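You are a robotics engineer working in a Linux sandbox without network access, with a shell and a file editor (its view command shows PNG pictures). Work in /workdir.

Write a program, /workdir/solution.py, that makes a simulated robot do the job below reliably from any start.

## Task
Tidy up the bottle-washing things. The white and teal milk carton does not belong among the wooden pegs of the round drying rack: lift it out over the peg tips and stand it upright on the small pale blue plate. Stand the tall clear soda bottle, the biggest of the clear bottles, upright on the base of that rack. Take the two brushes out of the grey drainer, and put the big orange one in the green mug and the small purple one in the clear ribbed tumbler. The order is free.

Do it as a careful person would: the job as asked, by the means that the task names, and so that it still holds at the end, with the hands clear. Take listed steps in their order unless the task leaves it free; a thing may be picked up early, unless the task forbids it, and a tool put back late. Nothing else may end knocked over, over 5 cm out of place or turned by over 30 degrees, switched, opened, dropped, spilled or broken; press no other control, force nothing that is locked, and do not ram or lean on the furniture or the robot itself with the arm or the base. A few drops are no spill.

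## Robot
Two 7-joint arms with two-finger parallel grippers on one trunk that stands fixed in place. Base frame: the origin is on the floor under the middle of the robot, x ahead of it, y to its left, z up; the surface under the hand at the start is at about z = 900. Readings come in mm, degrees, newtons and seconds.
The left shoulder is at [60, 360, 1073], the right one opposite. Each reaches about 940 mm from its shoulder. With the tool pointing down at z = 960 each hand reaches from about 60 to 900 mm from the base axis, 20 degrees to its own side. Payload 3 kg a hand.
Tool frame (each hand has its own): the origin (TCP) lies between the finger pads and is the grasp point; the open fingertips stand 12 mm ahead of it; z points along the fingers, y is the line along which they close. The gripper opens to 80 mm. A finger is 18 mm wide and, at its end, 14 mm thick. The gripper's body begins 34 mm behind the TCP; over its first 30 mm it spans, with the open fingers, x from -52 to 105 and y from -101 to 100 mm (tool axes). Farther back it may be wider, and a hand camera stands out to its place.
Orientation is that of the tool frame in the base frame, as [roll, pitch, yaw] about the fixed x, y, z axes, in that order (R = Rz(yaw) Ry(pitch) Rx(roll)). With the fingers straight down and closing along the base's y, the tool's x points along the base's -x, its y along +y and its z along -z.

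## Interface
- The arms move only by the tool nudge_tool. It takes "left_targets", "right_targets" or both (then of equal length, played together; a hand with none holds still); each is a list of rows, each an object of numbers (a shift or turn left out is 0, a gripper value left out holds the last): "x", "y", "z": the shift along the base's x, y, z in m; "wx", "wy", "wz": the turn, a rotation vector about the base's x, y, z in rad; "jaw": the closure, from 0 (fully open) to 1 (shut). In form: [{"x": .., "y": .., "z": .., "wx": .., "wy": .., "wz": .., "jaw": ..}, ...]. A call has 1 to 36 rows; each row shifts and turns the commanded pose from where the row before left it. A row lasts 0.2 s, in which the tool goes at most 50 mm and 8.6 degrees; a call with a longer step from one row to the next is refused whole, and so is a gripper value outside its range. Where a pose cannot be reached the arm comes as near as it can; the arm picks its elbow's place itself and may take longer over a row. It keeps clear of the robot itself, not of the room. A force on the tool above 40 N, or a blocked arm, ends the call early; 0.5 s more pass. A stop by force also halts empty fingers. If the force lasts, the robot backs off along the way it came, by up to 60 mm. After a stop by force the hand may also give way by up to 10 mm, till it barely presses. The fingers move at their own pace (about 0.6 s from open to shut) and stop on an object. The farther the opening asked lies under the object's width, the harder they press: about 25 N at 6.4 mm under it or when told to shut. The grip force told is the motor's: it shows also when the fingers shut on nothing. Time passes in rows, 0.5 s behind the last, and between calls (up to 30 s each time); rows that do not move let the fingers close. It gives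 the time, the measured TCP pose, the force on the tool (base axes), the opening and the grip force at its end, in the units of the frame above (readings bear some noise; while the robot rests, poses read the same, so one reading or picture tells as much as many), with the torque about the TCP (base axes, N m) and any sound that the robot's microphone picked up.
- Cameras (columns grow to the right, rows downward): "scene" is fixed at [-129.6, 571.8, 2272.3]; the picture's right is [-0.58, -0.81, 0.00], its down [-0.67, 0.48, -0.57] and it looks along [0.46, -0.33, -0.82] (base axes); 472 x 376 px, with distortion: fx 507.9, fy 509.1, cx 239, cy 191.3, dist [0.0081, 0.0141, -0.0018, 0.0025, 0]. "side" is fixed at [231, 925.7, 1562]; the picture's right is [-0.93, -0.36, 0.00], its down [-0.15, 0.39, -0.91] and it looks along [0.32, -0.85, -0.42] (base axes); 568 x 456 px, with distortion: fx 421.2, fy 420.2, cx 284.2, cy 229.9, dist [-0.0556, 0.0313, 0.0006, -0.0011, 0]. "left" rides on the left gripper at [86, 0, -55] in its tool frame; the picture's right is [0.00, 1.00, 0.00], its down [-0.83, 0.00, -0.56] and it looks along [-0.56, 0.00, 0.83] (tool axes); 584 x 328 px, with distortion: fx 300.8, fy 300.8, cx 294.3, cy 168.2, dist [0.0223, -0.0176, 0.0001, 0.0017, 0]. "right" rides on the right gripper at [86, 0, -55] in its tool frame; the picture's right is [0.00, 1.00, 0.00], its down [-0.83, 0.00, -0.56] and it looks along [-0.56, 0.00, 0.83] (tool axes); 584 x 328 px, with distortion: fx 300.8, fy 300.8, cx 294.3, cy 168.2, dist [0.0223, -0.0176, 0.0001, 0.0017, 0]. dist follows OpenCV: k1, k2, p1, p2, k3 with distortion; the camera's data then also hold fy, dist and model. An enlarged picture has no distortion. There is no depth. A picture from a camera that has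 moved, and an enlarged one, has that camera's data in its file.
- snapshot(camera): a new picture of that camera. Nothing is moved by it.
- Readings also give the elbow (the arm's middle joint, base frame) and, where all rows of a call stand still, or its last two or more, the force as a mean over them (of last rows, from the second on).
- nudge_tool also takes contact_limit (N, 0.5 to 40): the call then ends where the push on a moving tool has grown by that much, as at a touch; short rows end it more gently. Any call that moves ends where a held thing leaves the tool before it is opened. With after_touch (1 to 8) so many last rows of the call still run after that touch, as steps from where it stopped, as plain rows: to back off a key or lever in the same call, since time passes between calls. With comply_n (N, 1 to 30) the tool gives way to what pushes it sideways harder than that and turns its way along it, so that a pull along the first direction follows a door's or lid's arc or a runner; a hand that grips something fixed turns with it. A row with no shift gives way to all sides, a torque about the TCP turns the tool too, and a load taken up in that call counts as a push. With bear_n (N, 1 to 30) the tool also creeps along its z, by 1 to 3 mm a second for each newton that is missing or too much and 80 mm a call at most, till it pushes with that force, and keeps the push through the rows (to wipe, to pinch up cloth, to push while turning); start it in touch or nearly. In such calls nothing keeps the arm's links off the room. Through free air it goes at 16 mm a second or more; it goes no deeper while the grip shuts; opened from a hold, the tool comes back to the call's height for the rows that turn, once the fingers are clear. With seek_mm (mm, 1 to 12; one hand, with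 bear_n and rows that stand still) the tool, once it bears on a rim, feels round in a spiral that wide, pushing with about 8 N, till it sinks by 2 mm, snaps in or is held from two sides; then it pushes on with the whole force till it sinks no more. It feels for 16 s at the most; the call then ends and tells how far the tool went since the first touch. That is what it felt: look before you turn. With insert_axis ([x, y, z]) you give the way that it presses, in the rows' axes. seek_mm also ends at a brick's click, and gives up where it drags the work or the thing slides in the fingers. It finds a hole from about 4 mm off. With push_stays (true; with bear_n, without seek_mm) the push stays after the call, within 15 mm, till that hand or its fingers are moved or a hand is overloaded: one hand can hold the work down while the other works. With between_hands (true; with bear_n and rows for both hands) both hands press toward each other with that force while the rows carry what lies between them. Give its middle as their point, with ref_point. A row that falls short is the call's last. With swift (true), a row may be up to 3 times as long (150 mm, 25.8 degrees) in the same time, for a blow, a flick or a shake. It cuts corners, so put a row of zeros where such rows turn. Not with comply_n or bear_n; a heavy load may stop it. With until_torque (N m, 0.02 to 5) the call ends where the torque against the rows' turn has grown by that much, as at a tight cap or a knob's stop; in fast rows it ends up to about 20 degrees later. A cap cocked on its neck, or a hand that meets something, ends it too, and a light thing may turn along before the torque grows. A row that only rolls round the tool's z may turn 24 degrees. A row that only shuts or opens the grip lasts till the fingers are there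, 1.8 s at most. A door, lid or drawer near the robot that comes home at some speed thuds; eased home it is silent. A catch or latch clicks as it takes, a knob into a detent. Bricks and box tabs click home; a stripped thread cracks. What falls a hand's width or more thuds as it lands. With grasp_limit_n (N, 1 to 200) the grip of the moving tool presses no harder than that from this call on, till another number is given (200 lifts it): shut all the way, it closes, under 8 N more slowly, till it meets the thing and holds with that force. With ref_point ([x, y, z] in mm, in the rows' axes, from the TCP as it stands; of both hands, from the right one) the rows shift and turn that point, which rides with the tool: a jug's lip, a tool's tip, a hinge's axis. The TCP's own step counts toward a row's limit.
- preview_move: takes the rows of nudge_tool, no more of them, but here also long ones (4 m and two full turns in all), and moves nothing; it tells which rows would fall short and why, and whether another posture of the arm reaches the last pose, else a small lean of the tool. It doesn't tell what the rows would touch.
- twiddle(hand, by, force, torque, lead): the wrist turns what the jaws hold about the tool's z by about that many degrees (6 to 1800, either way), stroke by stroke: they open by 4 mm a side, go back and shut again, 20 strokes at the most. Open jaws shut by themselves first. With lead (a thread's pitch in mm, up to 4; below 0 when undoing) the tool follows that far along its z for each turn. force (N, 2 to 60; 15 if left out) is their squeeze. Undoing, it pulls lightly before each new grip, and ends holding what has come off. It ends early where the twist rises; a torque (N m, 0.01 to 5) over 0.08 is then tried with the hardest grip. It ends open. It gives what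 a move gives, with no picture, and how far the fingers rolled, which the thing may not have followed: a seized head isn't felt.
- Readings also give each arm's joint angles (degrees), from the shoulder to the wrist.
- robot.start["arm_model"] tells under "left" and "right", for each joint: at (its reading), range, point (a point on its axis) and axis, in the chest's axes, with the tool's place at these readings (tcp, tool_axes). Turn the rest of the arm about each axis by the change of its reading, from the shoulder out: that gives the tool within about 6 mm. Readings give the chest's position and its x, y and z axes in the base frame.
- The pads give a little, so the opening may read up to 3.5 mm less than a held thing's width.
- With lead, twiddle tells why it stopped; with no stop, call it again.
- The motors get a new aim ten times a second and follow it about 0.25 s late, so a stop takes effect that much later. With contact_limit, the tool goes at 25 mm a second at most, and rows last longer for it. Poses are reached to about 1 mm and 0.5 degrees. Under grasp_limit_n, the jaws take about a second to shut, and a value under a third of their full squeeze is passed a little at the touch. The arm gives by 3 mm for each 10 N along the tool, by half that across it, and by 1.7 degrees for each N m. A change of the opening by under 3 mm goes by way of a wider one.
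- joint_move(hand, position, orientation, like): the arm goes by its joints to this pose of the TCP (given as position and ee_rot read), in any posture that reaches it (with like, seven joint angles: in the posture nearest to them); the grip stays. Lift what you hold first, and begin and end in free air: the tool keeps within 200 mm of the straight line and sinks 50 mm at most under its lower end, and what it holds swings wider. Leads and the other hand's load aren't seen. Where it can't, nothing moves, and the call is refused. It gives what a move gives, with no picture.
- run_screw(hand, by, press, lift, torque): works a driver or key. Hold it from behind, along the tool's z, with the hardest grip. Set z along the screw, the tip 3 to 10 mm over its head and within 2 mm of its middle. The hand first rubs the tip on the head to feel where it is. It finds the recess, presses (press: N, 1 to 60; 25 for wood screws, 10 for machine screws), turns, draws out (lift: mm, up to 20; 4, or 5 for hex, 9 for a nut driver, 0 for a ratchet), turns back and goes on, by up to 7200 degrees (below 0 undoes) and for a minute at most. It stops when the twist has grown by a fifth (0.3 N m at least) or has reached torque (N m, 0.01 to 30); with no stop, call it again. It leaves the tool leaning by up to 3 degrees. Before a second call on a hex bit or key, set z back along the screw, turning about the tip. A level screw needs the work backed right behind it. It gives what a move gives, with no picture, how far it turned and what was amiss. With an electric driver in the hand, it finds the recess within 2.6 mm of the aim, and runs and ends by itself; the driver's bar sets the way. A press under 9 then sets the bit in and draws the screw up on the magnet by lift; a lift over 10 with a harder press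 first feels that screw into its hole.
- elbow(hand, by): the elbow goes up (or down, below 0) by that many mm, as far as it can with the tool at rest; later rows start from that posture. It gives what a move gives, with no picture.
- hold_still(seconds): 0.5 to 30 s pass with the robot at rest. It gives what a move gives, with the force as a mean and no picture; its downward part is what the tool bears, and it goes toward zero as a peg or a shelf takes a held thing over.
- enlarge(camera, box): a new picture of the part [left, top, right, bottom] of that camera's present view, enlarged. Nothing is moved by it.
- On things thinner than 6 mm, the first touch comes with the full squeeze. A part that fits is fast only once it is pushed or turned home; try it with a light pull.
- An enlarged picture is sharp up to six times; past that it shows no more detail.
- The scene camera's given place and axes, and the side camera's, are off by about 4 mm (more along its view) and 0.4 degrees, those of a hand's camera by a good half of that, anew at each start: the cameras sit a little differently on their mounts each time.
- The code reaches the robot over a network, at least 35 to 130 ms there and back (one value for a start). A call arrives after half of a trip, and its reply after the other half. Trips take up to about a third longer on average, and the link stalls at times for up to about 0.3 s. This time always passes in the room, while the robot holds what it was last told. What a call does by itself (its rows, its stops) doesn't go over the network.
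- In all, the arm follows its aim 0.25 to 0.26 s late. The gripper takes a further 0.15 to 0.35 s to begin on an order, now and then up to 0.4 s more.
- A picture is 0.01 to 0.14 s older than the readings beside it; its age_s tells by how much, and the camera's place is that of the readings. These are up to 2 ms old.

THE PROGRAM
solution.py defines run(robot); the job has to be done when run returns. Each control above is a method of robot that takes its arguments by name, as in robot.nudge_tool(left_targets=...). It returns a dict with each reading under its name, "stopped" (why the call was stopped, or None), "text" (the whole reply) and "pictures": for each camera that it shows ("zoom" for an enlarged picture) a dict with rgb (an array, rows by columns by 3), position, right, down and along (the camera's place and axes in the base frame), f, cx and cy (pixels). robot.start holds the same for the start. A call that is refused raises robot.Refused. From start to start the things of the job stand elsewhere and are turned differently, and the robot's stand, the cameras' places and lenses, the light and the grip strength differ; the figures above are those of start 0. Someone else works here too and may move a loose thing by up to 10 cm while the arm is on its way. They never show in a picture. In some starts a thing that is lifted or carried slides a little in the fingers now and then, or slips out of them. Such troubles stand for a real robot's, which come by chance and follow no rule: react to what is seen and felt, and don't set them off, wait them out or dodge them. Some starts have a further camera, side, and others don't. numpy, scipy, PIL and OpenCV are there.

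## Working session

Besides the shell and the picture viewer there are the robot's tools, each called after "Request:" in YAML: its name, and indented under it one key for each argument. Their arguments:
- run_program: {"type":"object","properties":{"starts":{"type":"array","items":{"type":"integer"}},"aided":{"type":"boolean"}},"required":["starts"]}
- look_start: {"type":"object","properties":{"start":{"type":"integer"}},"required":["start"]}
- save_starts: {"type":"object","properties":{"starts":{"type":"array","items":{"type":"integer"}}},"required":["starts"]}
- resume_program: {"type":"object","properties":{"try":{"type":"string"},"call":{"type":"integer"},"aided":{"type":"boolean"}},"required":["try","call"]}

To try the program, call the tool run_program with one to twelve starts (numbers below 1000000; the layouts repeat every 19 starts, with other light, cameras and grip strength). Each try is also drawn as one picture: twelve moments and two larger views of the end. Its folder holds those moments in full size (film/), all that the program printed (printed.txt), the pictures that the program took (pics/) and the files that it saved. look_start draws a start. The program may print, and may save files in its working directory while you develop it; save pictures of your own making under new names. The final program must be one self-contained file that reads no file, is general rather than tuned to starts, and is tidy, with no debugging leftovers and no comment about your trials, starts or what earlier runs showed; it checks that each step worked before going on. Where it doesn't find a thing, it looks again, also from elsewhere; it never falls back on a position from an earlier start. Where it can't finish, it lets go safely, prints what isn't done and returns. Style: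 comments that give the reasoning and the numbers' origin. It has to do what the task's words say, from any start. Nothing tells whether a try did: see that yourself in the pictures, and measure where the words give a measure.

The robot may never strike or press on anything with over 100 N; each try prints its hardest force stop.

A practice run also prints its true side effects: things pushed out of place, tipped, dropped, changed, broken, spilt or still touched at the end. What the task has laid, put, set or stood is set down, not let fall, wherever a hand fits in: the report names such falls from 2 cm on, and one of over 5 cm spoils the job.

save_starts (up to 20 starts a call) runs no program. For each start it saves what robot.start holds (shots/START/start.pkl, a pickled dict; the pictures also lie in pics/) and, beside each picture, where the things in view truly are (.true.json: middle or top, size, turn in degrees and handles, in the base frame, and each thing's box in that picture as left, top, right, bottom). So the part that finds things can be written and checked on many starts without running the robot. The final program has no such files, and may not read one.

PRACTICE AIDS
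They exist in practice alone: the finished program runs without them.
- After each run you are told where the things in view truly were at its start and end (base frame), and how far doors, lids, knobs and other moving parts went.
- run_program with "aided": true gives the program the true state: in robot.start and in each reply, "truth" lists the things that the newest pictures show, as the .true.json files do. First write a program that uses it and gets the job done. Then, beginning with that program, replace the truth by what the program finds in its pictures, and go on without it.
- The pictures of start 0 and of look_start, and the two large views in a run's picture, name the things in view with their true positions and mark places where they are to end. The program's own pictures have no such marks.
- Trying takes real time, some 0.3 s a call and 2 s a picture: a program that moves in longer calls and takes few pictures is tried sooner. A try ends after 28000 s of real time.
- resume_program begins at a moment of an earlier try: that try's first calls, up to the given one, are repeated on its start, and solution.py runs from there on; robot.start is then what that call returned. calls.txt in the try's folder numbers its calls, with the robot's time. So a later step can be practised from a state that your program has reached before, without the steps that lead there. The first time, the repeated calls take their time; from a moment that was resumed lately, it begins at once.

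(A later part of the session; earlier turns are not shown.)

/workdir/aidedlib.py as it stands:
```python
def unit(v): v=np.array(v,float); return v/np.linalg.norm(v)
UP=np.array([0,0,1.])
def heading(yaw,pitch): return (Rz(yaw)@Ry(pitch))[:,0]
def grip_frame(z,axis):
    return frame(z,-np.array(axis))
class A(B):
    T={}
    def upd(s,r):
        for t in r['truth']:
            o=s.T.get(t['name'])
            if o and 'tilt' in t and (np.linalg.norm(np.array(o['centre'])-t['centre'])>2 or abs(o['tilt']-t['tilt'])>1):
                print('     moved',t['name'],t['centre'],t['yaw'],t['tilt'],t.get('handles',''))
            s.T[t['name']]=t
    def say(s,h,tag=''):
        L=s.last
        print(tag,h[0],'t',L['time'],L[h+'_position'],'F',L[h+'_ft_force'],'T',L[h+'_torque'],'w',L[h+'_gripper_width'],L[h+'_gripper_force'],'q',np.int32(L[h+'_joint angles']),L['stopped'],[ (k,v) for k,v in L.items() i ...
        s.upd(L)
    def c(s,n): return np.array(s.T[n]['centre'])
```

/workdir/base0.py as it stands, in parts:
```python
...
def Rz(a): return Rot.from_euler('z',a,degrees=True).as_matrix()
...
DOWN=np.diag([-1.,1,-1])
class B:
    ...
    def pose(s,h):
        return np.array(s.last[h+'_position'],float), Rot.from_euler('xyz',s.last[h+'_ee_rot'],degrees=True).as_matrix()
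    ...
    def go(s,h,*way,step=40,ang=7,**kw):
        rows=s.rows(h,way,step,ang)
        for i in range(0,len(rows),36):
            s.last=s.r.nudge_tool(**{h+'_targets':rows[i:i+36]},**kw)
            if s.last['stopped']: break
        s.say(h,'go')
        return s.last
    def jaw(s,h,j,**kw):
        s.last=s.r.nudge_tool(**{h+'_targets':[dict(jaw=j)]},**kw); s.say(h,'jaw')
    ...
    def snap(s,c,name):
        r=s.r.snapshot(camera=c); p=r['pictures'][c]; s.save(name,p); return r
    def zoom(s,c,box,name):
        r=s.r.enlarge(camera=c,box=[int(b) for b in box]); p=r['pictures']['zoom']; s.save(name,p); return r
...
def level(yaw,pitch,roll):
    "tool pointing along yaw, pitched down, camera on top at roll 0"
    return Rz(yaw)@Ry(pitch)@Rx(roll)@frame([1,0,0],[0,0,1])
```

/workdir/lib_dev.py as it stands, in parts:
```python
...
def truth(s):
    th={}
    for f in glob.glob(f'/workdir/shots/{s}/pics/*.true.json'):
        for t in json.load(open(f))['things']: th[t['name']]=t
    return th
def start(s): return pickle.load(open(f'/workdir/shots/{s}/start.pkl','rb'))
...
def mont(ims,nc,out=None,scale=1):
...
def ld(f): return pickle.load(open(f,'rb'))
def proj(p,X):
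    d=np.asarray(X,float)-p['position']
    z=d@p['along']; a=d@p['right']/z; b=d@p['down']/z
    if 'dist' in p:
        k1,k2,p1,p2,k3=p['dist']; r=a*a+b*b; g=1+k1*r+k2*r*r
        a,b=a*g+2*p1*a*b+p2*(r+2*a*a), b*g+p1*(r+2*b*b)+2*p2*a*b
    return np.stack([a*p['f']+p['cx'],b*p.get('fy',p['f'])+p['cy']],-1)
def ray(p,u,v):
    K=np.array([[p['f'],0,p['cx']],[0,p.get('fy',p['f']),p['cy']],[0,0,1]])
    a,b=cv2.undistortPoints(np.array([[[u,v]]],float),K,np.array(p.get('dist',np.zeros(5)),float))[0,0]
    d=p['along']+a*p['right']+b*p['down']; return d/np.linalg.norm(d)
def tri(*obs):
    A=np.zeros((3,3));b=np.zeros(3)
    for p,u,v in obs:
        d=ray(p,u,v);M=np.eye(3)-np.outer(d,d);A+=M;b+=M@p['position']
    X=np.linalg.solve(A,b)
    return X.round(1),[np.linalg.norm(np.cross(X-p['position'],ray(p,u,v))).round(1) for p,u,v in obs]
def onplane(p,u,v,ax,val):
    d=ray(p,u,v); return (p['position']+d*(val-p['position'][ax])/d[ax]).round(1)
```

```bash
cd /workdir; d=$(ls -dt runs/* | head -1); echo $d; sed 's/ T \[[^]]*\]//; s/None \[\]//; s/ q \[[^]]*\]//; s/  */ /g' $d/printed.txt
```

```text
runs/006_start3
go r t 86.7 [350.5, -515.4, 1135.5] F [-0.3, -0.1, -0.4] w 39.4 36.8 
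 moved soda bottle [350.0, -516.0, 1037.0] -63.0 0 
[ -0.5 -0.6 -98.5]
go r t 87.6 [350.9, -514.8, 1160.8] F [0.0, 0.5, -0.6] w 39.4 37.2 
 moved soda bottle [350.0, -515.0, 1063.0] -63.0 0 
[ -0.9 -0.2 -97.8]
go r t 88.6 [350.6, -514.9, 1185.4] F [-0.4, -0.6, -0.9] w 39.4 37.1 
 moved soda bottle [350.0, -515.0, 1087.0] -63.0 0 
[ -0.6 -0.1 -98.4]
go r t 89.5 [351.5, -515.7, 1210.8] F [-0.9, 0.0, -0.6] w 39.4 37.1 
 moved soda bottle [351.0, -516.0, 1113.0] -63.0 0 
[ -0.5 -0.3 -97.8]
go r t 90.5 [351.2, -515.7, 1235.8] F [0.8, 1.1, -0.2] w 39.4 37.1 
 moved soda bottle [350.0, -515.0, 1138.0] -63.0 0 
[ -1.2 0.7 -97.8]
go r t 91.5 [351.0, -514.6, 1260.2] F [0.0, 0.1, -0.4] w 39.4 37.0 
 moved soda bottle [350.0, -514.0, 1162.0] -63.0 0 
[ -1. 0.6 -98.2]
go r t 92.4 [351.4, -514.9, 1285.9] F [-0.1, -0.3, -0.5] w 39.4 36.5 
 moved soda bottle [350.0, -515.0, 1188.0] -63.0 0 
[ -1.4 -0.1 -97.9]
go r t 94.4 [350.8, -516.0, 1311.1] F [0.7, 1.0, 1.3] w 0.0 28.2 stopped in row 2 (right hand): the held thing left the tool; the commanded pose is now the measured one [('heard', 'thud, thud, thud')]
 moved soda bottle [278.0, -561.0, 94.0] -164.0 55 
[ -72.8 -45. -1217.1]
-18.4, 117.5, -11.8, 100.7, -13.7]
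right_elbow: [-82.8, -393.1, 1363.2]
right joints allow a turn about the tool's z of: [230.0, -310.0]
chest position: [0.1, 0.2, 1072.9]
chest axes: [[1.0, 0.0, 0.0], [0.0, 1.0, 0.0], [0.0, 0.0, 1.0]]
heard: thud, thud, thud
stops so far: 1, the hardest at 42 N
stopped in row 2 (right hand): the held thing left the tool; the commanded pose is now the measured one ['stopped', 'text', 'time', 'left_position', 'left_ee_rot', 'left_ft_force', 'left_torque', 'left_gripper_width', 'left_gripper_force', 'left_joint angles', 'left_elbow', 'right_position', 'right_ee_rot', 'right_ft_force', 'right_torque', 'right_gripper_width', 'right_gripper_force', 'right_joint angles', 'right_elbow', "right joints allow a turn about the tool's z of", 'chest position', 'chest axes', 'heard', 'stops so far', 'stopped in row 2 (right hand)', 'truth', 'pictures']
go r t 95.5 [351.2, -490.5, 1335.9] F [-0.8, -0.7, 0.1] w 0.0 28.6 None [('heard', 'thud, thud')]
 moved soda bottle [258.0, -122.0, 65.0] 54.0 115 
[ -93.2 368.5 -1270.9]
go r t 96.5 [351.3, -465.1, 1335.0] F [0.9, -0.8, 0.2] w 0.0 28.7 
 moved soda bottle [323.0, -30.0, 38.0] 178.0 89 
[ -28.3 435.1 -1297. ]
go r t 97.4 [350.9, -440.2, 1335.1] F [-0.3, -0.2, -1.1] w 0.0 28.7 
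 moved soda bottle [332.0, -31.0, 37.0] 178.0 90 
[ -18.9 409.2 -1298.1]
go r t 98.4 [351.3, -415.4, 1335.3] F [0.8, -0.3, 0.3] w 0.0 28.8 
 moved soda bottle [334.0, -31.0, 36.0] 179.0 90 
[ -17.3 384.4 -1299.3]
 
```

```bash
cd /workdir; cat base0.py aidedlib.py - > solution.py <<'E'
def run(robot):
    b=A(robot); b.upd(b.snap('right','x'))
    C=b.c('soda bottle')*[1,1,0]
    R=level(-10,20,180); z=R[:,2]; p=C+UP*1022
    b.go('right',(C+UP*1250,None),(C+UP*1250-heading(60,0)*130,level(60,50,180)))
    R=level(60,15,180); z=R[:,2]; p=C+UP*1030-heading(60,0)*6
    b.go('right',(p-z*100+UP*60,R),(p-z*60,R))
    b.go('right',(p,R),step=5)
    b.jaw('right',1)
    for k in range(1,4):
        b.go('right',(p+UP*75*k,R),step=20)
        print(b.c('soda bottle')-b.pose('right')[0])
    for k in range(2):
        b.go('right',(p+UP*225+[50*(k+1),50*(k+1),0],R),step=13)
        print(b.c('soda bottle')-b.pose('right')[0])
    print(' '*3000)
E
cp solution.py t_body.py
cat base0.py aidedlib.py - > solution.py <<'E'
def run(robot):
    b=A(robot); b.upd(b.snap('right','x'))
    C=b.c('soda bottle')*[1,1,0]
    R=DOWN; p=C+UP*1120
    b.go('right',(p,R),step=5)
    b.jaw('right',1)
    for k in range(1,4):
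        b.go('right',(p+UP*75*k,R),step=20)
        print(b.c('soda bottle')-b.pose('right')[0])
    for k in range(2):
        b.go('right',(p+UP*225+[50*(k+1),50*(k+1),0],R),step=13)
        print(b.c('soda bottle')-b.pose('right')[0])
    print(' '*3000)
E
cat > last.sh <<'E'
cd /workdir; d=$(ls -dt runs/* | head -1); echo $d; sed 's/ T \[[^]]*\]//; s/None \[\]//; s/  */ /g' $d/printed.txt | cut -c1-220
E
chmod +x last.sh
```

```text
(no output)
```

Request:
resume_program:
  try: "005_start3"
  call: 42
  aided: true

```text
start 3: the program ran to its end; ended at 93 s after 8 calls; force stops 1, the hardest at 42 N; side effects: ribbed tumbler tipped; soda bottle tipped; blue bottle tipped; blue bottle was pushed out of place; ribbed tumbler was pushed out of place; soda bottle was dropped, not set down; picture: runs/007_start3/film.png
truly, at the start (base frame, mm): milk carton middle [550.0, -150.0, 1017.0], turned -37.0 degrees; dessert plate middle [442.0, 139.0, 909.0], turned 63.0 degrees; soda bottle middle [350.0, -515.0, 1012.0], turned -63.0 degrees; bottle drying rack middle [550.0, -150.0, 1000.0], turned -90.0 degrees; bottle brush middle [834.0, 375.0, 1020.0], turned -90.0 degrees; green plastic mug middle [842.0, -37.0, 959.0], turned 90.0 degrees; teat brush middle [814.0, 390.0, 990.0], turned -90.0 degrees; ribbed tumbler middle [743.0, 38.0, 968.0], turned 91.0 degrees; blue baby bottle teat middle [630.0, -395.0, 1061.0], turned -90.0 degrees
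truly, at the end (base frame, mm): milk carton middle [442.0, 138.0, 1002.0], turned -37.0 degrees; dessert plate middle [442.0, 139.0, 909.0], turned 63.0 degrees; soda bottle middle [501.0, -469.0, 936.0], turned -65.0 degrees; bottle drying rack middle [548.0, -147.0, 1000.0], turned -92.0 degrees; bottle brush middle [840.0, -24.0, 1014.0], turned -105.0 degrees; green plastic mug middle [842.0, -37.0, 959.0], turned 90.0 degrees; teat brush middle [773.0, 7.0, 905.0], turned 2.0 degrees; ribbed tumbler middle [638.0, 7.0, 929.0], turned 140.0 degrees; pink baby bottle teat middle [625.0, -485.0, 1061.0], turned -90.0 degrees; pink baby bottle middle [625.0, -485.0, 975.0], turned -90.0 degrees; steam steriliser lid middle [734.0, -670.0, 1152.0], turned to -0.0 degrees (shut 0.0, open 88.0)
truly, parts that move: dish soap bottle pump slides from 0 (shut) to 14 (open) mm: -0 at the start, -0 to -0 on the way, -0 at the end; kitchen tap lever turns from 0 (shut) to 28 (open) degrees: -0 at the start, -0 to -0 on the way, -0 at the end; bottle warmer dial turns from 0 (shut) to 110 (open) degrees: 0 at the start, 0 to 0 on the way, 0 at the end; steam steriliser lid turns from 0 (shut) to 88 (open) degrees: -0 at the start, -0 to -0 on the way, -0 at the end; steam steriliser start button slides from 0 (shut) to 3 (open) mm: -0 at the start, -0 to -0 on the way, -0 at the end
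```

```bash
/workdir/last.sh
```

```text
runs/007_start3
go r t 83.5 [350.8, -515.6, 1119.8] F [-0.2, -0.6, 0.2] w 79.7 0.0 q [ 0 -45 -23 148 -16 75 -11] 
jaw r t 85.0 [350.7, -515.6, 1120.0] F [-0.4, -0.4, 0.1] w 38.9 37.0 q [ 0 -45 -23 148 -16 75 -11] 
go r t 86.4 [350.1, -514.1, 1195.0] F [0.2, -0.9, -0.8] w 38.9 36.8 q [ 2 -45 -21 137 -14 86 -11] 
 moved soda bottle [349.0, -514.0, 1088.0] -63.0 0 
[-1.10e+00 1.00e-01 -1.07e+02]
go r t 87.8 [350.1, -514.2, 1270.7] F [0.6, -0.3, -1.4] w 38.9 36.4 q [ 2 -42 -18 125 -13 96 -12] 
 moved soda bottle [349.0, -515.0, 1163.0] -63.0 0 
[ -1.1 -0.8 -107.7]
go r t 89.1 [349.5, -515.1, 1345.6] F [0.0, -1.0, -0.1] w 0.1 28.6 q [ 3 -37 -17 110 -11 105 -14] None [('heard', 'thud')]
 moved soda bottle [499.0, -438.0, 956.0] -64.0 85 
[ 149.5 77.1 -389.6]
go r t 90.0 [350.8, -514.1, 1345.3] F [0.9, 0.8, 0.2] w 0.1 28.1 q [ 3 -37 -17 110 -11 105 -14] stopped in row 2 (right hand): the held thing left the tool; the commanded pose is now the measured one []
 moved soda bottle [501.0, -469.0, 936.0] -65.0 90 
[ 150.2 45.1 -409.3]
go r t 92.7 [448.9, -416.1, 1344.8] F [-0.2, -0.3, -0.6] w 0.1 28.5 q [ 6 -24 -10 102 -4 101 -3] 
[ 52.1 -52.9 -408.8]
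 
```

```bash
cd /workdir; cp t_body.py solution.py
```

```text
(no output)
```

Request:
resume_program:
  try: "005_start3"
  call: 42
  aided: true

```text
start 3: the program ran to its end; ended at 99 s after 10 calls; force stops 0; side effects: ribbed tumbler tipped; ribbed tumbler was pushed out of place; soda bottle is still touched; picture: runs/008_start3/film.png
truly, at the start (base frame, mm): milk carton middle [550.0, -150.0, 1017.0], turned -37.0 degrees; dessert plate middle [442.0, 139.0, 909.0], turned 63.0 degrees; soda bottle middle [350.0, -515.0, 1012.0], turned -63.0 degrees; bottle drying rack middle [550.0, -150.0, 1000.0], turned -90.0 degrees; bottle brush middle [834.0, 375.0, 1020.0], turned -90.0 degrees; green plastic mug middle [842.0, -37.0, 959.0], turned 90.0 degrees; teat brush middle [814.0, 390.0, 990.0], turned -90.0 degrees; ribbed tumbler middle [743.0, 38.0, 968.0], turned 91.0 degrees; blue baby bottle teat middle [630.0, -395.0, 1061.0], turned -90.0 degrees
truly, at the end (base frame, mm): milk carton middle [442.0, 138.0, 1002.0], turned -37.0 degrees; dessert plate middle [442.0, 139.0, 909.0], turned 63.0 degrees; soda bottle middle [450.0, -414.0, 1237.0], turned -63.0 degrees; bottle drying rack middle [548.0, -147.0, 1000.0], turned -92.0 degrees; bottle brush middle [840.0, -24.0, 1014.0], turned -105.0 degrees; green plastic mug middle [842.0, -37.0, 959.0], turned 90.0 degrees; teat brush middle [773.0, 7.0, 905.0], turned 2.0 degrees; ribbed tumbler middle [638.0, 7.0, 929.0], turned 140.0 degrees; blue baby bottle teat middle [630.0, -395.0, 1061.0], turned -90.0 degrees; pink baby bottle teat middle [625.0, -485.0, 1061.0], turned -90.0 degrees; blue baby bottle middle [630.0, -395.0, 975.0], turned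 -90.0 degrees; pink baby bottle middle [625.0, -485.0, 975.0], turned -90.0 degrees; steam steriliser lid middle [734.0, -670.0, 1152.0], turned to -0.0 degrees (shut 0.0, open 88.0); clear feeding bottle middle [545.0, -690.0, 975.0], turned -90.0 degrees; bottle warmer dial middle [699.0, -440.0, 933.0], turned to 0.0 degrees (shut 0.0, open 110.0); dummy middle [605.0, -580.0, 915.0], turned -90.0 degrees
truly, parts that move: steam steriliser start button slides from 0 (shut) to 3 (open) mm: -0 at the start, -0 to -0 on the way, -0 at the end; steam steriliser lid turns from 0 (shut) to 88 (open) degrees: -0 at the start, -0 to -0 on the way, -0 at the end; probe thermometer power button slides from 0 (shut) to 2 (open) mm: -0 at the start, -0 to -0 on the way, -0 at the end; bottle warmer dial turns from 0 (shut) to 110 (open) degrees: 0 at the start, 0 to 0 on the way, 0 at the end
```

```bash
/workdir/last.sh
```

```text
runs/008_start3
go r t 84.8 [285.6, -627.6, 1250.6] F [-0.3, 0.0, 0.1] w 79.7 0.0 q [ 22 -68 -52 122 -10 97 -73] 
go r t 87.0 [316.6, -570.0, 1044.7] F [0.0, 0.0, 0.1] w 79.7 0.0 q [ 17 -82 -86 149 -6 72 -90] 
go r t 90.2 [347.4, -520.9, 1030.2] F [0.6, 0.4, 0.0] w 79.7 0.0 q [ 20 -81 -87 156 -7 62 -90] 
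jaw r t 91.8 [347.3, -521.0, 1030.5] F [0.5, 0.4, -0.9] w 74.8 36.5 q [ 20 -80 -87 156 -7 62 -90] 
go r t 93.2 [346.9, -518.9, 1105.4] F [0.3, 0.4, -0.7] w 74.8 36.5 q [ 19 -84 -76 154 -1 65 -82] 
 moved soda bottle [350.0, -513.0, 1088.0] -63.0 0 
[ 3.1 5.9 -17.4]
go r t 94.5 [347.7, -520.4, 1180.2] F [0.0, -0.6, -1.6] w 74.8 36.9 q [ 21 -81 -65 150 6 68 -78] 
 moved soda bottle [351.0, -515.0, 1162.0] -63.0 0 
[ 3.3 5.4 -18.2]
go r t 95.9 [347.7, -520.5, 1254.8] F [-0.8, 0.0, -0.8] w 74.8 37.0 q [ 24 -80 -57 143 11 70 -72] 
 moved soda bottle [351.0, -515.0, 1237.0] -63.0 0 
[ 3.3 5.5 -17.8]
go r t 97.6 [395.9, -469.7, 1254.2] F [-0.1, -0.1, -0.5] w 74.8 37.0 q [ 30 -77 -54 147 14 58 -72] 
 moved soda bottle [399.0, -464.0, 1236.0] -63.0 1 
[ 3.1 5.7 -18.2]
go r t 99.4 [446.6, -419.5, 1255.4] F [0.1, 0.5, -0.3] w 74.8 37.1 q [ 40 -72 -53 148 17 47 -72] 
 moved soda bottle [450.0, -414.0, 1237.0] -63.0 0 
[ 3.4 5.5 -18.4]
 
```

```bash
cd /workdir; grep -B3 -h "moved soda" runs/005*/printed.txt | grep -A1 "w 79\|w 80" | grep "moved soda" | head; python3 - <<'E'
from lib_dev import *
def chroma(rgb):
    L=np.log(cv2.GaussianBlur(rgb.astype(np.float32),(0,0),1)+8)
    a=L[...,0]-L[...,1]; b=L[...,2]-L[...,1]; v=L.mean(2)
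    m=(v>np.median(v))&(rgb.max(2)<250)
    c=np.array([np.median(a[m]),np.median(b[m])])
    for r in(.12,.08,.05,.05):
        k=m&(np.hypot(a-c[0],b-c[1])<r); c=np.array([a[k].mean(),b[k].mean()])
    return np.dstack([a-c[0],b-c[1],v-np.median(v[k])]),c
D={}
def add(n,p,C,X):
    uv=proj(p,X); H,W=C.shape[:2]
    if 2<uv[0]<W-3 and 2<uv[1]<H-3 and not(uv[1]>245 and 100<abs(uv[0]-294)<250): D.setdefault(n,[]).append(C[int(uv[1]+.5),int(uv[0]+.5)])
u=np.array([.8,-.6,0]);v=np.array([.6,.8,0])
for s in range(19):
    T=truth(s); c=lambda n:np.array(T[n]['centre'])
    P=[('',start(s)['pictures'][k]) for k in('left','right')]
    if 0<s<9: P+=[('N',ld(f'runs/005_start{s}/bottle brush0.pkl')),('M',ld(f'runs/005_start{s}/teat brush0.pkl'))]
    for t,p in P:
        C,w=chroma(p['rgb']); D.setdefault(t+'wb',[]).append(np.r_[w,0])
        if not t:
            add('mug',p,C,c('green plastic mug')+[-44,-20,20])
            add('plate',p,C,c('dessert plate')+[70,0,6]);add('plate',p,C,c('dessert plate')+[20,0,0])
            add('rack',p,C,c('milk carton')+[-75,-15,-95])
            add('teal',p,C,c('milk carton')-46*u+12*v+[0,0,72]) if p['position'][1]>0 else add('teal2',p,C,c('milk carton')-30*v+30*u+[0,0,72])
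            add('peg',p,C,c('milk carton')+[-63,14,70])
            add('cloth',p,C,c('milk carton')+[160,400,-105]);add('banana',p,C,c('milk carton')+[310,-50,-90]);add('sink',p,C,c('milk carton')+[0,600,-300])
        if t!='M':add(t+'orange',p,C,c('bottle brush')+np.array([0,-.616,.788])*90)
        add(t+'purple',p,C,c('teat brush')+np.array([0,-.574,.819])*70)
        add(t+'drainer',p,C,c('teat brush')+[-26,10,22])
        add(t+'label',p,C,c('teat brush')+[42,-140,40])
for n in sorted(D): print(n.ljust(9),len(D[n]),*[np.percentile(D[n],q,axis=0).round(2) for q in(8,50,92)])
E
```

```text
     moved soda bottle [599.0, -153.0, 1034.0] -73.0 0 
Mdrainer  8 [-0.01  0.03 -0.09] [-0.01  0.04 -0.06] [-0.01  0.06 -0.04]
Mlabel    8 [-0.31  0.22 -0.7 ] [-0.2   0.23 -0.52] [-0.16  0.32 -0.47]
Mpurple   8 [-0.02  0.17 -1.06] [-0.    0.22 -0.87] [ 0.01  0.27 -0.63]
Mwb       8 [-0.06 -0.07  0.  ] [-0.02 -0.05  0.  ] [-0.   -0.01  0.  ]
Nlabel    8 [-0.14  0.08 -0.8 ] [-0.1   0.13 -0.54] [-0.06  0.19 -0.42]
Norange   8 [ 0.39 -0.9  -1.8 ] [ 0.43 -0.76 -1.61] [ 0.48 -0.66 -1.06]
Npurple   8 [-0.03  0.2  -0.32] [-0.02  0.22 -0.21] [-0.01  0.24 -0.02]
Nwb       8 [-0.06 -0.09  0.  ] [-0.02 -0.06  0.  ] [-0.   -0.02  0.  ]
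banana    38 [ 0.2  -0.98 -1.17] [ 0.22 -0.87 -0.88] [ 0.24 -0.79 -0.66]
cloth     38 [ 0.05 -1.05 -0.29] [ 0.05 -1.01 -0.23] [ 0.06 -0.96 -0.13]
drainer   27 [-0.03  0.03 -0.28] [-0.03  0.04 -0.18] [-0.02  0.04 -0.09]
label     26 [-0.34  0.14 -0.6 ] [-0.17  0.22 -0.51] [-0.11  0.33 -0.22]
mug       38 [-0.35 -0.57 -0.59] [-0.33 -0.56 -0.48] [-0.24 -0.36 -0.33]
orange    26 [ 0.34 -0.83 -1.24] [ 0.36 -0.7  -0.97] [ 0.41 -0.62 -0.79]
peg       33 [ 0.04 -0.12 -0.17] [ 0.06 -0.1  -0.07] [ 0.07 -0.04  0.05]
plate     71 [-0.11  0.01 -0.19] [-0.1   0.02  0.03] [-0.08  0.03  0.14]
purple    26 [-0.04  0.14 -0.39] [-0.03  0.18 -0.24] [ 0.01  0.21 -0.13]
rack      34 [-0.13  0.14 -0.63] [-0.12  0.15 -0.48] [-0.11  0.16 -0.33]
sink      33 [-0.08 -0.01 -0.63] [-0.05  0.02 -0.51] [0.02 0.03 0.02]
teal      16 [-1.04  0.01 -0.67] [-0.81  0.02 -0.48] [-0.53  0.04 -0.23]
teal2     19 [-0.34 -0.03 -0.53] [-0.28 -0.01 -0.43] [-0.16  0.   -0.26]
wb        38 [-0.05 -0.08  0.  ] [-0.01 -0.04  0.  ] [ 0.03 -0.    0.  ]
```

```bash
cd /workdir; cat base0.py aidedlib.py - > solution.py <<'E'
def lookpose(tg,yaw,dip,dist):
    al=heading(yaw,dip); R=level(yaw,dip+34.2,180)
    return np.array(tg)-al*dist-R@[86,0,-55],R
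def run(robot):
    b=A(robot); b.upd(robot.start)
    def look(h,name,tg,yaw,dip,dist,half):
        b.go(h,lookpose(tg,yaw,dip,dist)); r=min(160,half/dist*300)
        b.zoom(h,[294-r*1.78,168-r,294+r*1.78,168+r],name)
    b.go('left',([440,400,1350],level(0,50,180)),([440,400,1400],level(0,20,180))); b.snap('left','v0')
    b.go('left',([450,400,1500],level(0,35,180))); b.snap('left','v1')
    b.go('left',([420,400,1580],level(0,35,180))); b.snap('left','v2')
    b.go('left',([400,400,1350],level(0,60,180)))
    look('left','t0',b.c('ribbed tumbler'),-40,30,350,100)
    look('left','m0',b.c('green plastic mug')-[0,20,0],-45,40,350,90)
    look('left','p0',b.c('dessert plate'),-20,70,400,100)
    look('left','c0',b.c('milk carton'),-60,50,370,125)
    look('left','c1',b.c('milk carton'),-100,45,370,125)
    b.go('left',([400,300,1330],DOWN))
    look('right','c2',b.c('milk carton'),20,50,380,125)
    look('right','c3',b.c('milk carton'),90,45,380,125)
    look('right','b0',b.c('soda bottle'),90,50,400,125)
    b.go('right',lookpose([620,200,1150],70,15,420))
    for name,tilt,L,g in(('bottle brush',38,245,190),('teat brush',35,170,155)):
        a=np.array([0,-np.sin(np.radians(tilt)),np.cos(np.radians(tilt))])
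        G=b.c(name)+a*(g-L/2); z=heading(0,45); R=grip_frame(z,a)
        b.go('left',([500,380,1220],R),(G+[-170,0,110],R),(G-z*70,R))
        b.jaw('left',.3)
        b.go('left',(G,R),step=15); b.jaw('left',1)
        b.go('left',(G+UP*125,R),(G+[-160,0,125],R),([620,150,1210],Rz(-30)@R),step=25)
        b.upd(b.snap('left',name[0]+'h0'))
        b.go('right',lookpose(b.c(name),40,20,330)); r=L*.55
        b.upd(b.zoom('right',[294-r*1.78,168-r,294+r*1.78,168+r],name[0]+'h1'))
        print(b.T[name],b.pose('left'))
        b.go('left',([620,350-(L-170),1210],R),([620,350-(L-170),1070],R)); b.jaw('left',0)
        b.go('left',([500,350,1220],R))
    print(' '*3000)
E
```

```text
(no output)
```

Request:
run_program:
  starts: [1]
  aided: true

```text
start 1: the program ran to its end; ended at 74 s after 47 calls; force stops 0; side effects: none; picture: runs/009_start1/film.png
truly, at the start (base frame, mm): milk carton middle [500.0, -100.0, 1017.0], turned -37.0 degrees; dessert plate middle [414.0, 244.0, 909.0], turned -63.0 degrees; soda bottle middle [279.0, -314.0, 1012.0], turned 171.0 degrees; bottle drying rack middle [500.0, -100.0, 1000.0], turned -90.0 degrees; bottle brush middle [784.0, 425.0, 1020.0], turned -90.0 degrees; green plastic mug middle [792.0, 13.0, 959.0], turned 90.0 degrees; teat brush middle [764.0, 440.0, 990.0], turned -90.0 degrees; ribbed tumbler middle [683.0, 21.0, 968.0], turned 143.0 degrees
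truly, at the end (base frame, mm): milk carton middle [500.0, -100.0, 1017.0], turned -37.0 degrees; dessert plate middle [414.0, 244.0, 909.0], turned -63.0 degrees; soda bottle middle [279.0, -314.0, 1012.0], turned 171.0 degrees; bottle drying rack middle [500.0, -100.0, 1000.0], turned -90.0 degrees; bottle brush middle [651.0, 588.0, 744.0], turned 16.0 degrees; green plastic mug middle [792.0, 13.0, 959.0], turned 90.0 degrees; teat brush middle [502.0, 542.0, 740.0], turned 175.0 degrees; ribbed tumbler middle [683.0, 21.0, 968.0], turned 143.0 degrees; dish soap bottle pump middle [817.0, 278.0, 1164.0], slid to -0.0 (shut 0.0, open 14.0); yellow cloth middle [660.0, 299.0, 907.0], its own corners [[545.0, 388.0, 904.0], [547.0, 372.0, 913.0], [756.0, 394.0, 911.0], [755.0, 395.0, 905.0]], 52% lying open; cutlery drainer middle [759.0, 464.0, 964.0], turned -90.0 degrees; dish soap bottle middle [829.0, 278.0, 1018.0], turned -90.0 degrees
truly, parts that move: glass cupboard door turns from 0 (shut) to 100 (open) degrees: 0 at the start, 0 to 0 on the way, 0 at the end; dish soap bottle pump slides from 0 (shut) to 14 (open) mm: -0 at the start, -0 to -0 on the way, -0 at the end; bottle warmer dial turns from 0 (shut) to 110 (open) degrees: 0 at the start, 0 to 0 on the way, 0 at the end; steam steriliser lid turns from 0 (shut) to 88 (open) degrees: -0 at the start, -0 to -0 on the way, -0 at the end; kitchen tap lever turns from 0 (shut) to 28 (open) degrees: -0 at the start, -0 to -0 on the way, -0 at the end
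```

```bash
cd /workdir; d=$(ls -dt runs/* | head -1); echo $d; grep -A2 "name\|stopped" $d/printed.txt | cut -c1-300; python3 - $d <<'E'
from lib_dev import *
import sys
mont([ld(f'{sys.argv[1]}/{k}.pkl')['rgb'] for k in 'v0 v1 v2 t0 m0 p0 c0 c1 c2 c3 b0 bh1 th1 bh0 th0'.split()],3)
E
```

```text
runs/009_start1
{'name': 'bottle brush', 'centre': [641.0, 184.0, 1155.0], 'size': [19.0, 19.0, 245.0], 'yaw': -119.0, 'tilt': 37, 'foot_top_z': [1051.0, 1258.0], 'handles': [[637.0, 177.0, 1164.0]]} (array([ 619.4,  149. , 1208.3]), array([[-0.03978997,  0.78578166,  0.61722276],
       [ 0.8762432 ,  0.32431516, -0.35639518],
       [-0.4802235 ,  0.5266563 , -0.70144033]]))
--
{'name': 'teat brush', 'centre': [639.0, 186.0, 1151.0], 'size': [9.0, 9.0, 170.0], 'yaw': -121.0, 'tilt': 35, 'foot_top_z': [1079.0, 1223.0], 'handles': [[636.0, 182.0, 1158.0]]} (array([ 619.4,  149.4, 1208.4]), array([[-0.07833146,  0.78643417,  0.6126871 ],
       [ 0.86071779,  0.36344627, -0.35647117],
       [-0.50301995,  0.49942778, -0.70536715]]))
```

View /workdir/v/m.png

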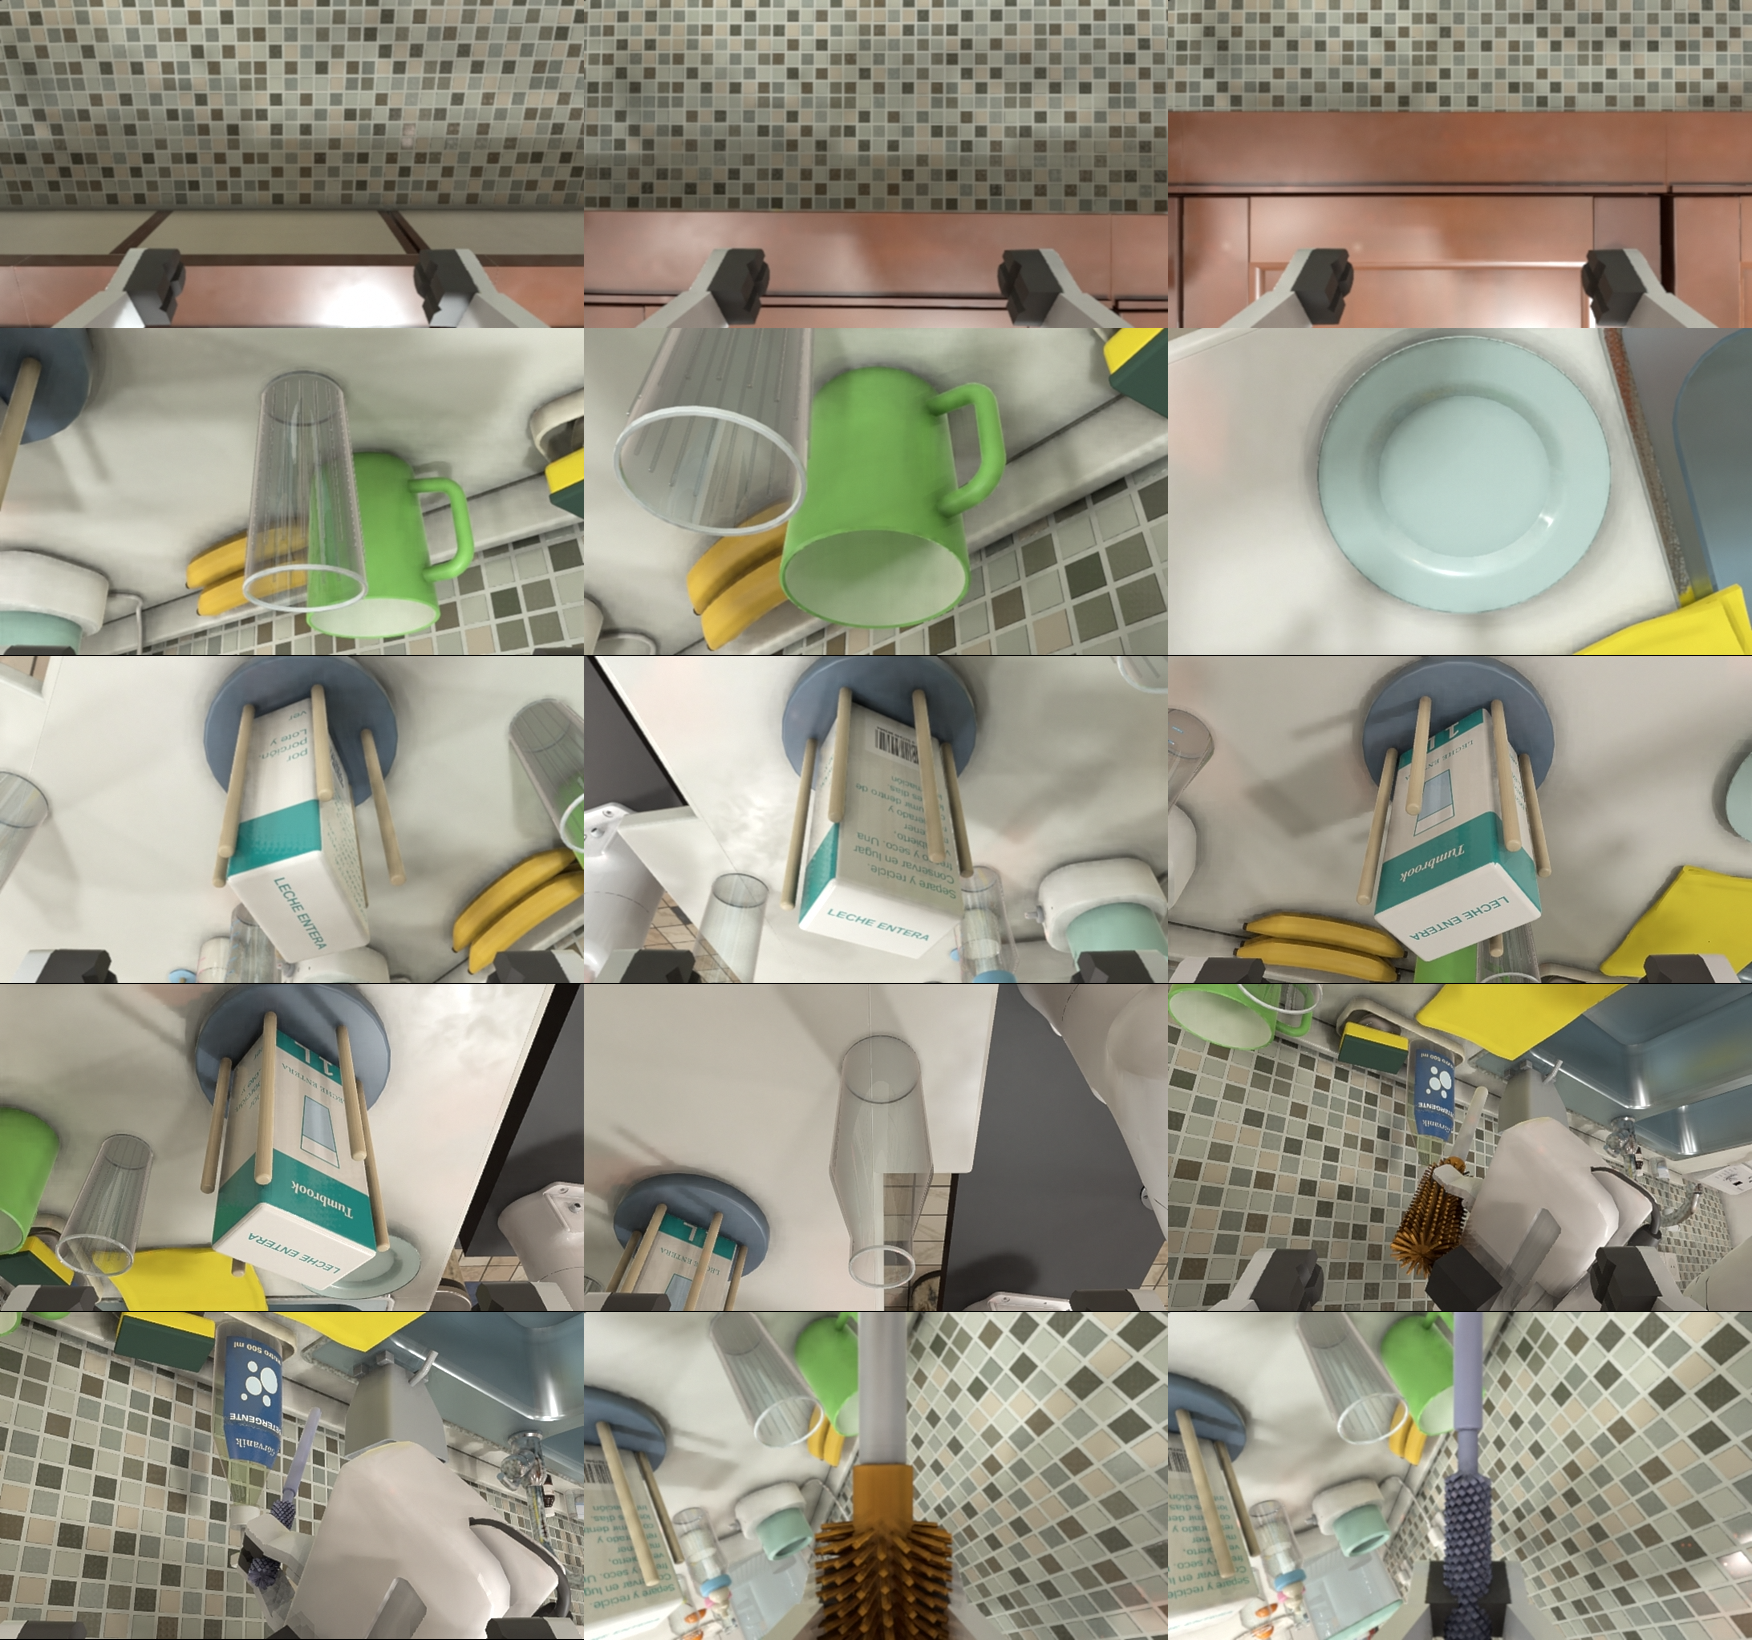

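```bash
cd /workdir; python3 - <<'E'
from lib_dev import *
ks='v0 v1 v2 t0 m0 p0 c0 c1 c2 c3 b0 bh1 th1 bh0 th0'.split()
P={k:ld(f'runs/009_start1/{k}.pkl') for k in ks}
def o(u,v): return (P[ks[int(v//328)*3+int(u//584)]],u%584,v%328)
p,u,v=o(294,266);q,u2,v2=o(584+294,212);r,u3,v3=o(1168+294,112)
print('valance',tri((p,u,v),(q,u2,v2),(r,u3,v3)),'door bottom',tri(o(584+294,308),o(1168+294,195)))
print('pegs')
for obs in [[(325,794),(836,819),(1545,872)],[(228,846),(789,902),(1514,845),(1383,1246)],[(397,879),(937,859),(1496,951),(1238-1000+0,0)][:3],[(1413,809),(359,1156)],[(218,883),(1365,898),(263,1178)]]:
    obs=[(a if a!=1383 else 383,b) for a,b in obs]
    X,e=tri(*[o(*k) for k in obs]); d=X-[500,-100,900]; print(d.round(1),np.hypot(*d[:2]).round(1),np.degrees(np.arctan2(d[1],d[0])).round(),max(e))
print([ (onplane(*o(*k),2,922)-[500,-100,900])[:2].round() for k in[(317,690),(249,709),(367,734),(846,692),(919,693),(1425,701),(1497,704),(271,1016),(344,1030),(226,1062)]])
def prof(pairs,c,a):
    a=np.array(a,float);c=np.array(c,float)
    for pr in pairs:
        out=[]
        for k in pr:
            p,u,v=o(*k);d=ray(p,u,v);n=np.cross(a,d);n/=np.linalg.norm(n)
            h,t,rr=np.linalg.solve(np.column_stack([a,-d,n]),p['position']-c); out.append((h,rr))
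        print('  h',round((out[0][0]+out[1][0])/2,1),'r',round(abs(out[0][1]-out[1][1])/2,1),'off',round((out[0][1]+out[1][1])/2,1))
print('tumbler');prof([((260,397),(347,400)),((243,586),(368,590)),((263,402),(344,404))],[683,21,900],[0,0,1]);print(onplane(*o(303,425),2,900),onplane(*o(303,372),2,900),onplane(*o(303,375),2,900))
print('mug');prof([((780,578),(970,578)),((808,405),(936,400))],[792,-7,900],[0,0,1])
print('plate');prof([((1318,475),(1610,475)),((1380,478),(1548,478))],[414,244,900],[0,0,1])
print('bottle');prof([((839,1068),(920,1068)),((829,1168),(934,1168)),((850,1238),(912,1238)),((849,1266),(915,1266)),((842,1071),(917,1071))],[279,-314,900],[0,0,1])
print('band',tri(o(321,838),o(836,822)),onplane(*o(228,1190),0,500+36.8-18),onplane(*o(321,836),0,500-36.8+18),onplane(*o(316,797),0,500-36.8+18))
print('rack');prof([((204,735),(398,735)),((1363,735),(1553,735))],[500,-100,900],[0,0,1])
def ax(yaw,t): return np.array([np.cos(np.radians(yaw))*np.sin(np.radians(t)),np.sin(np.radians(yaw))*np.sin(np.radians(t)),np.cos(np.radians(t))])
a=ax(-119.5,37.5);print('big');prof([((858,1314),(906,1314)),((860,1464),(906,1464)),((853,1466),(913,1466)),((854,1520),(912,1520)),((817,1538),(951,1538)),((820,1620),(950,1620)),((1472,1090),(1487,1094)),((1452,1155),(1469,1159))],np.array([641,184,1155])-a*122.5,a)
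a=ax(-121,35);print('small');prof([((1454,1314),(1482,1314)),((1454,1428),(1481,1428)),((1458,1440),(1477,1440)),((1446,1478),(1489,1478)),((1446,1555),(1488,1555)),((309,1409),(320,1413))],np.array([639,186,1151])-a*85,a)
E
```

```text
valance (array([ 591.8,  399.7, 1488.8]), [np.float64(1.3), np.float64(1.4), np.float64(0.2)]) door bottom (array([ 588.6,  398.9, 1561.8]), [np.float64(0.5), np.float64(0.5)])
pegs
[-15.4  57.1 164.4] 59.1 105.0 2.1
[-55.7  14.7 193.1] 57.6 165.0 2.8
[ 43.2  42.9 194.4] 60.9 45.0 1.7
[-37.9 -45.6 167.9] 59.3 -130.0 1.1
[ -2.  -50.3 185.1] 50.3 -92.0 43.8
[array([-17.,  61.]), array([-58.,  18.]), array([43., 48.]), array([-14.,  60.]), array([44., 48.]), array([-38., -47.]), array([-56.,  11.]), array([ 21., -57.]), array([-39., -43.]), array([ 62., -12.])]
tumbler
  h -1.7 r 28.8 off 3.7
  h 130.9 r 34.1 off 2.5
  h 1.8 r 26.7 off 3.7
[703.6   8.5 900. ] [661.8  42.8 900. ] [663.9  41.1 900. ]
mug
  h 116.0 r 46.8 off 3.2
  h -12.6 r 39.9 off 0.6
plate
  h 111.7 r 77.7 off 2.2
  h 41.7 r 49.8 off 2.9
bottle
  h 4.1 r 37.1 off -4.5
  h 139.0 r 37.8 off -2.6
  h 199.9 r 19.5 off -2.9
  h 221.6 r 19.8 off -2.2
  h 7.8 r 34.2 off -4.4
band (array([ 487.5,  -49.1, 1077.5]), [np.float64(10.8), np.float64(10.8)]) [ 518.8 -276.3 1205.6] [ 481.2  -44.4 1100. ] [ 481.2  -46.9 1061.5]
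rack
  h 44.7 r 86.2 off 2.7
  h 39.9 r 85.1 off -3.1
big
  h 98.1 r 7.4 off 1.4
  h 144.4 r 7.2 off 1.2
  h 145.0 r 9.4 off 1.2
  h 161.8 r 9.1 off 1.0
  h 166.7 r 20.5 off 1.1
  h 191.4 r 20.0 off 1.1
  h 7.0 r 8.9 off -6.7
  h 134.2 r 7.6 off -0.5
small
  h 63.9 r 4.3 off 1.6
  h 99.2 r 4.2 off 1.5
  h 102.9 r 2.9 off 1.5
  h 114.6 r 6.6 off 1.5
  h 138.0 r 6.4 off 1.3
  h 2.2 r 4.4 off -3.6
```

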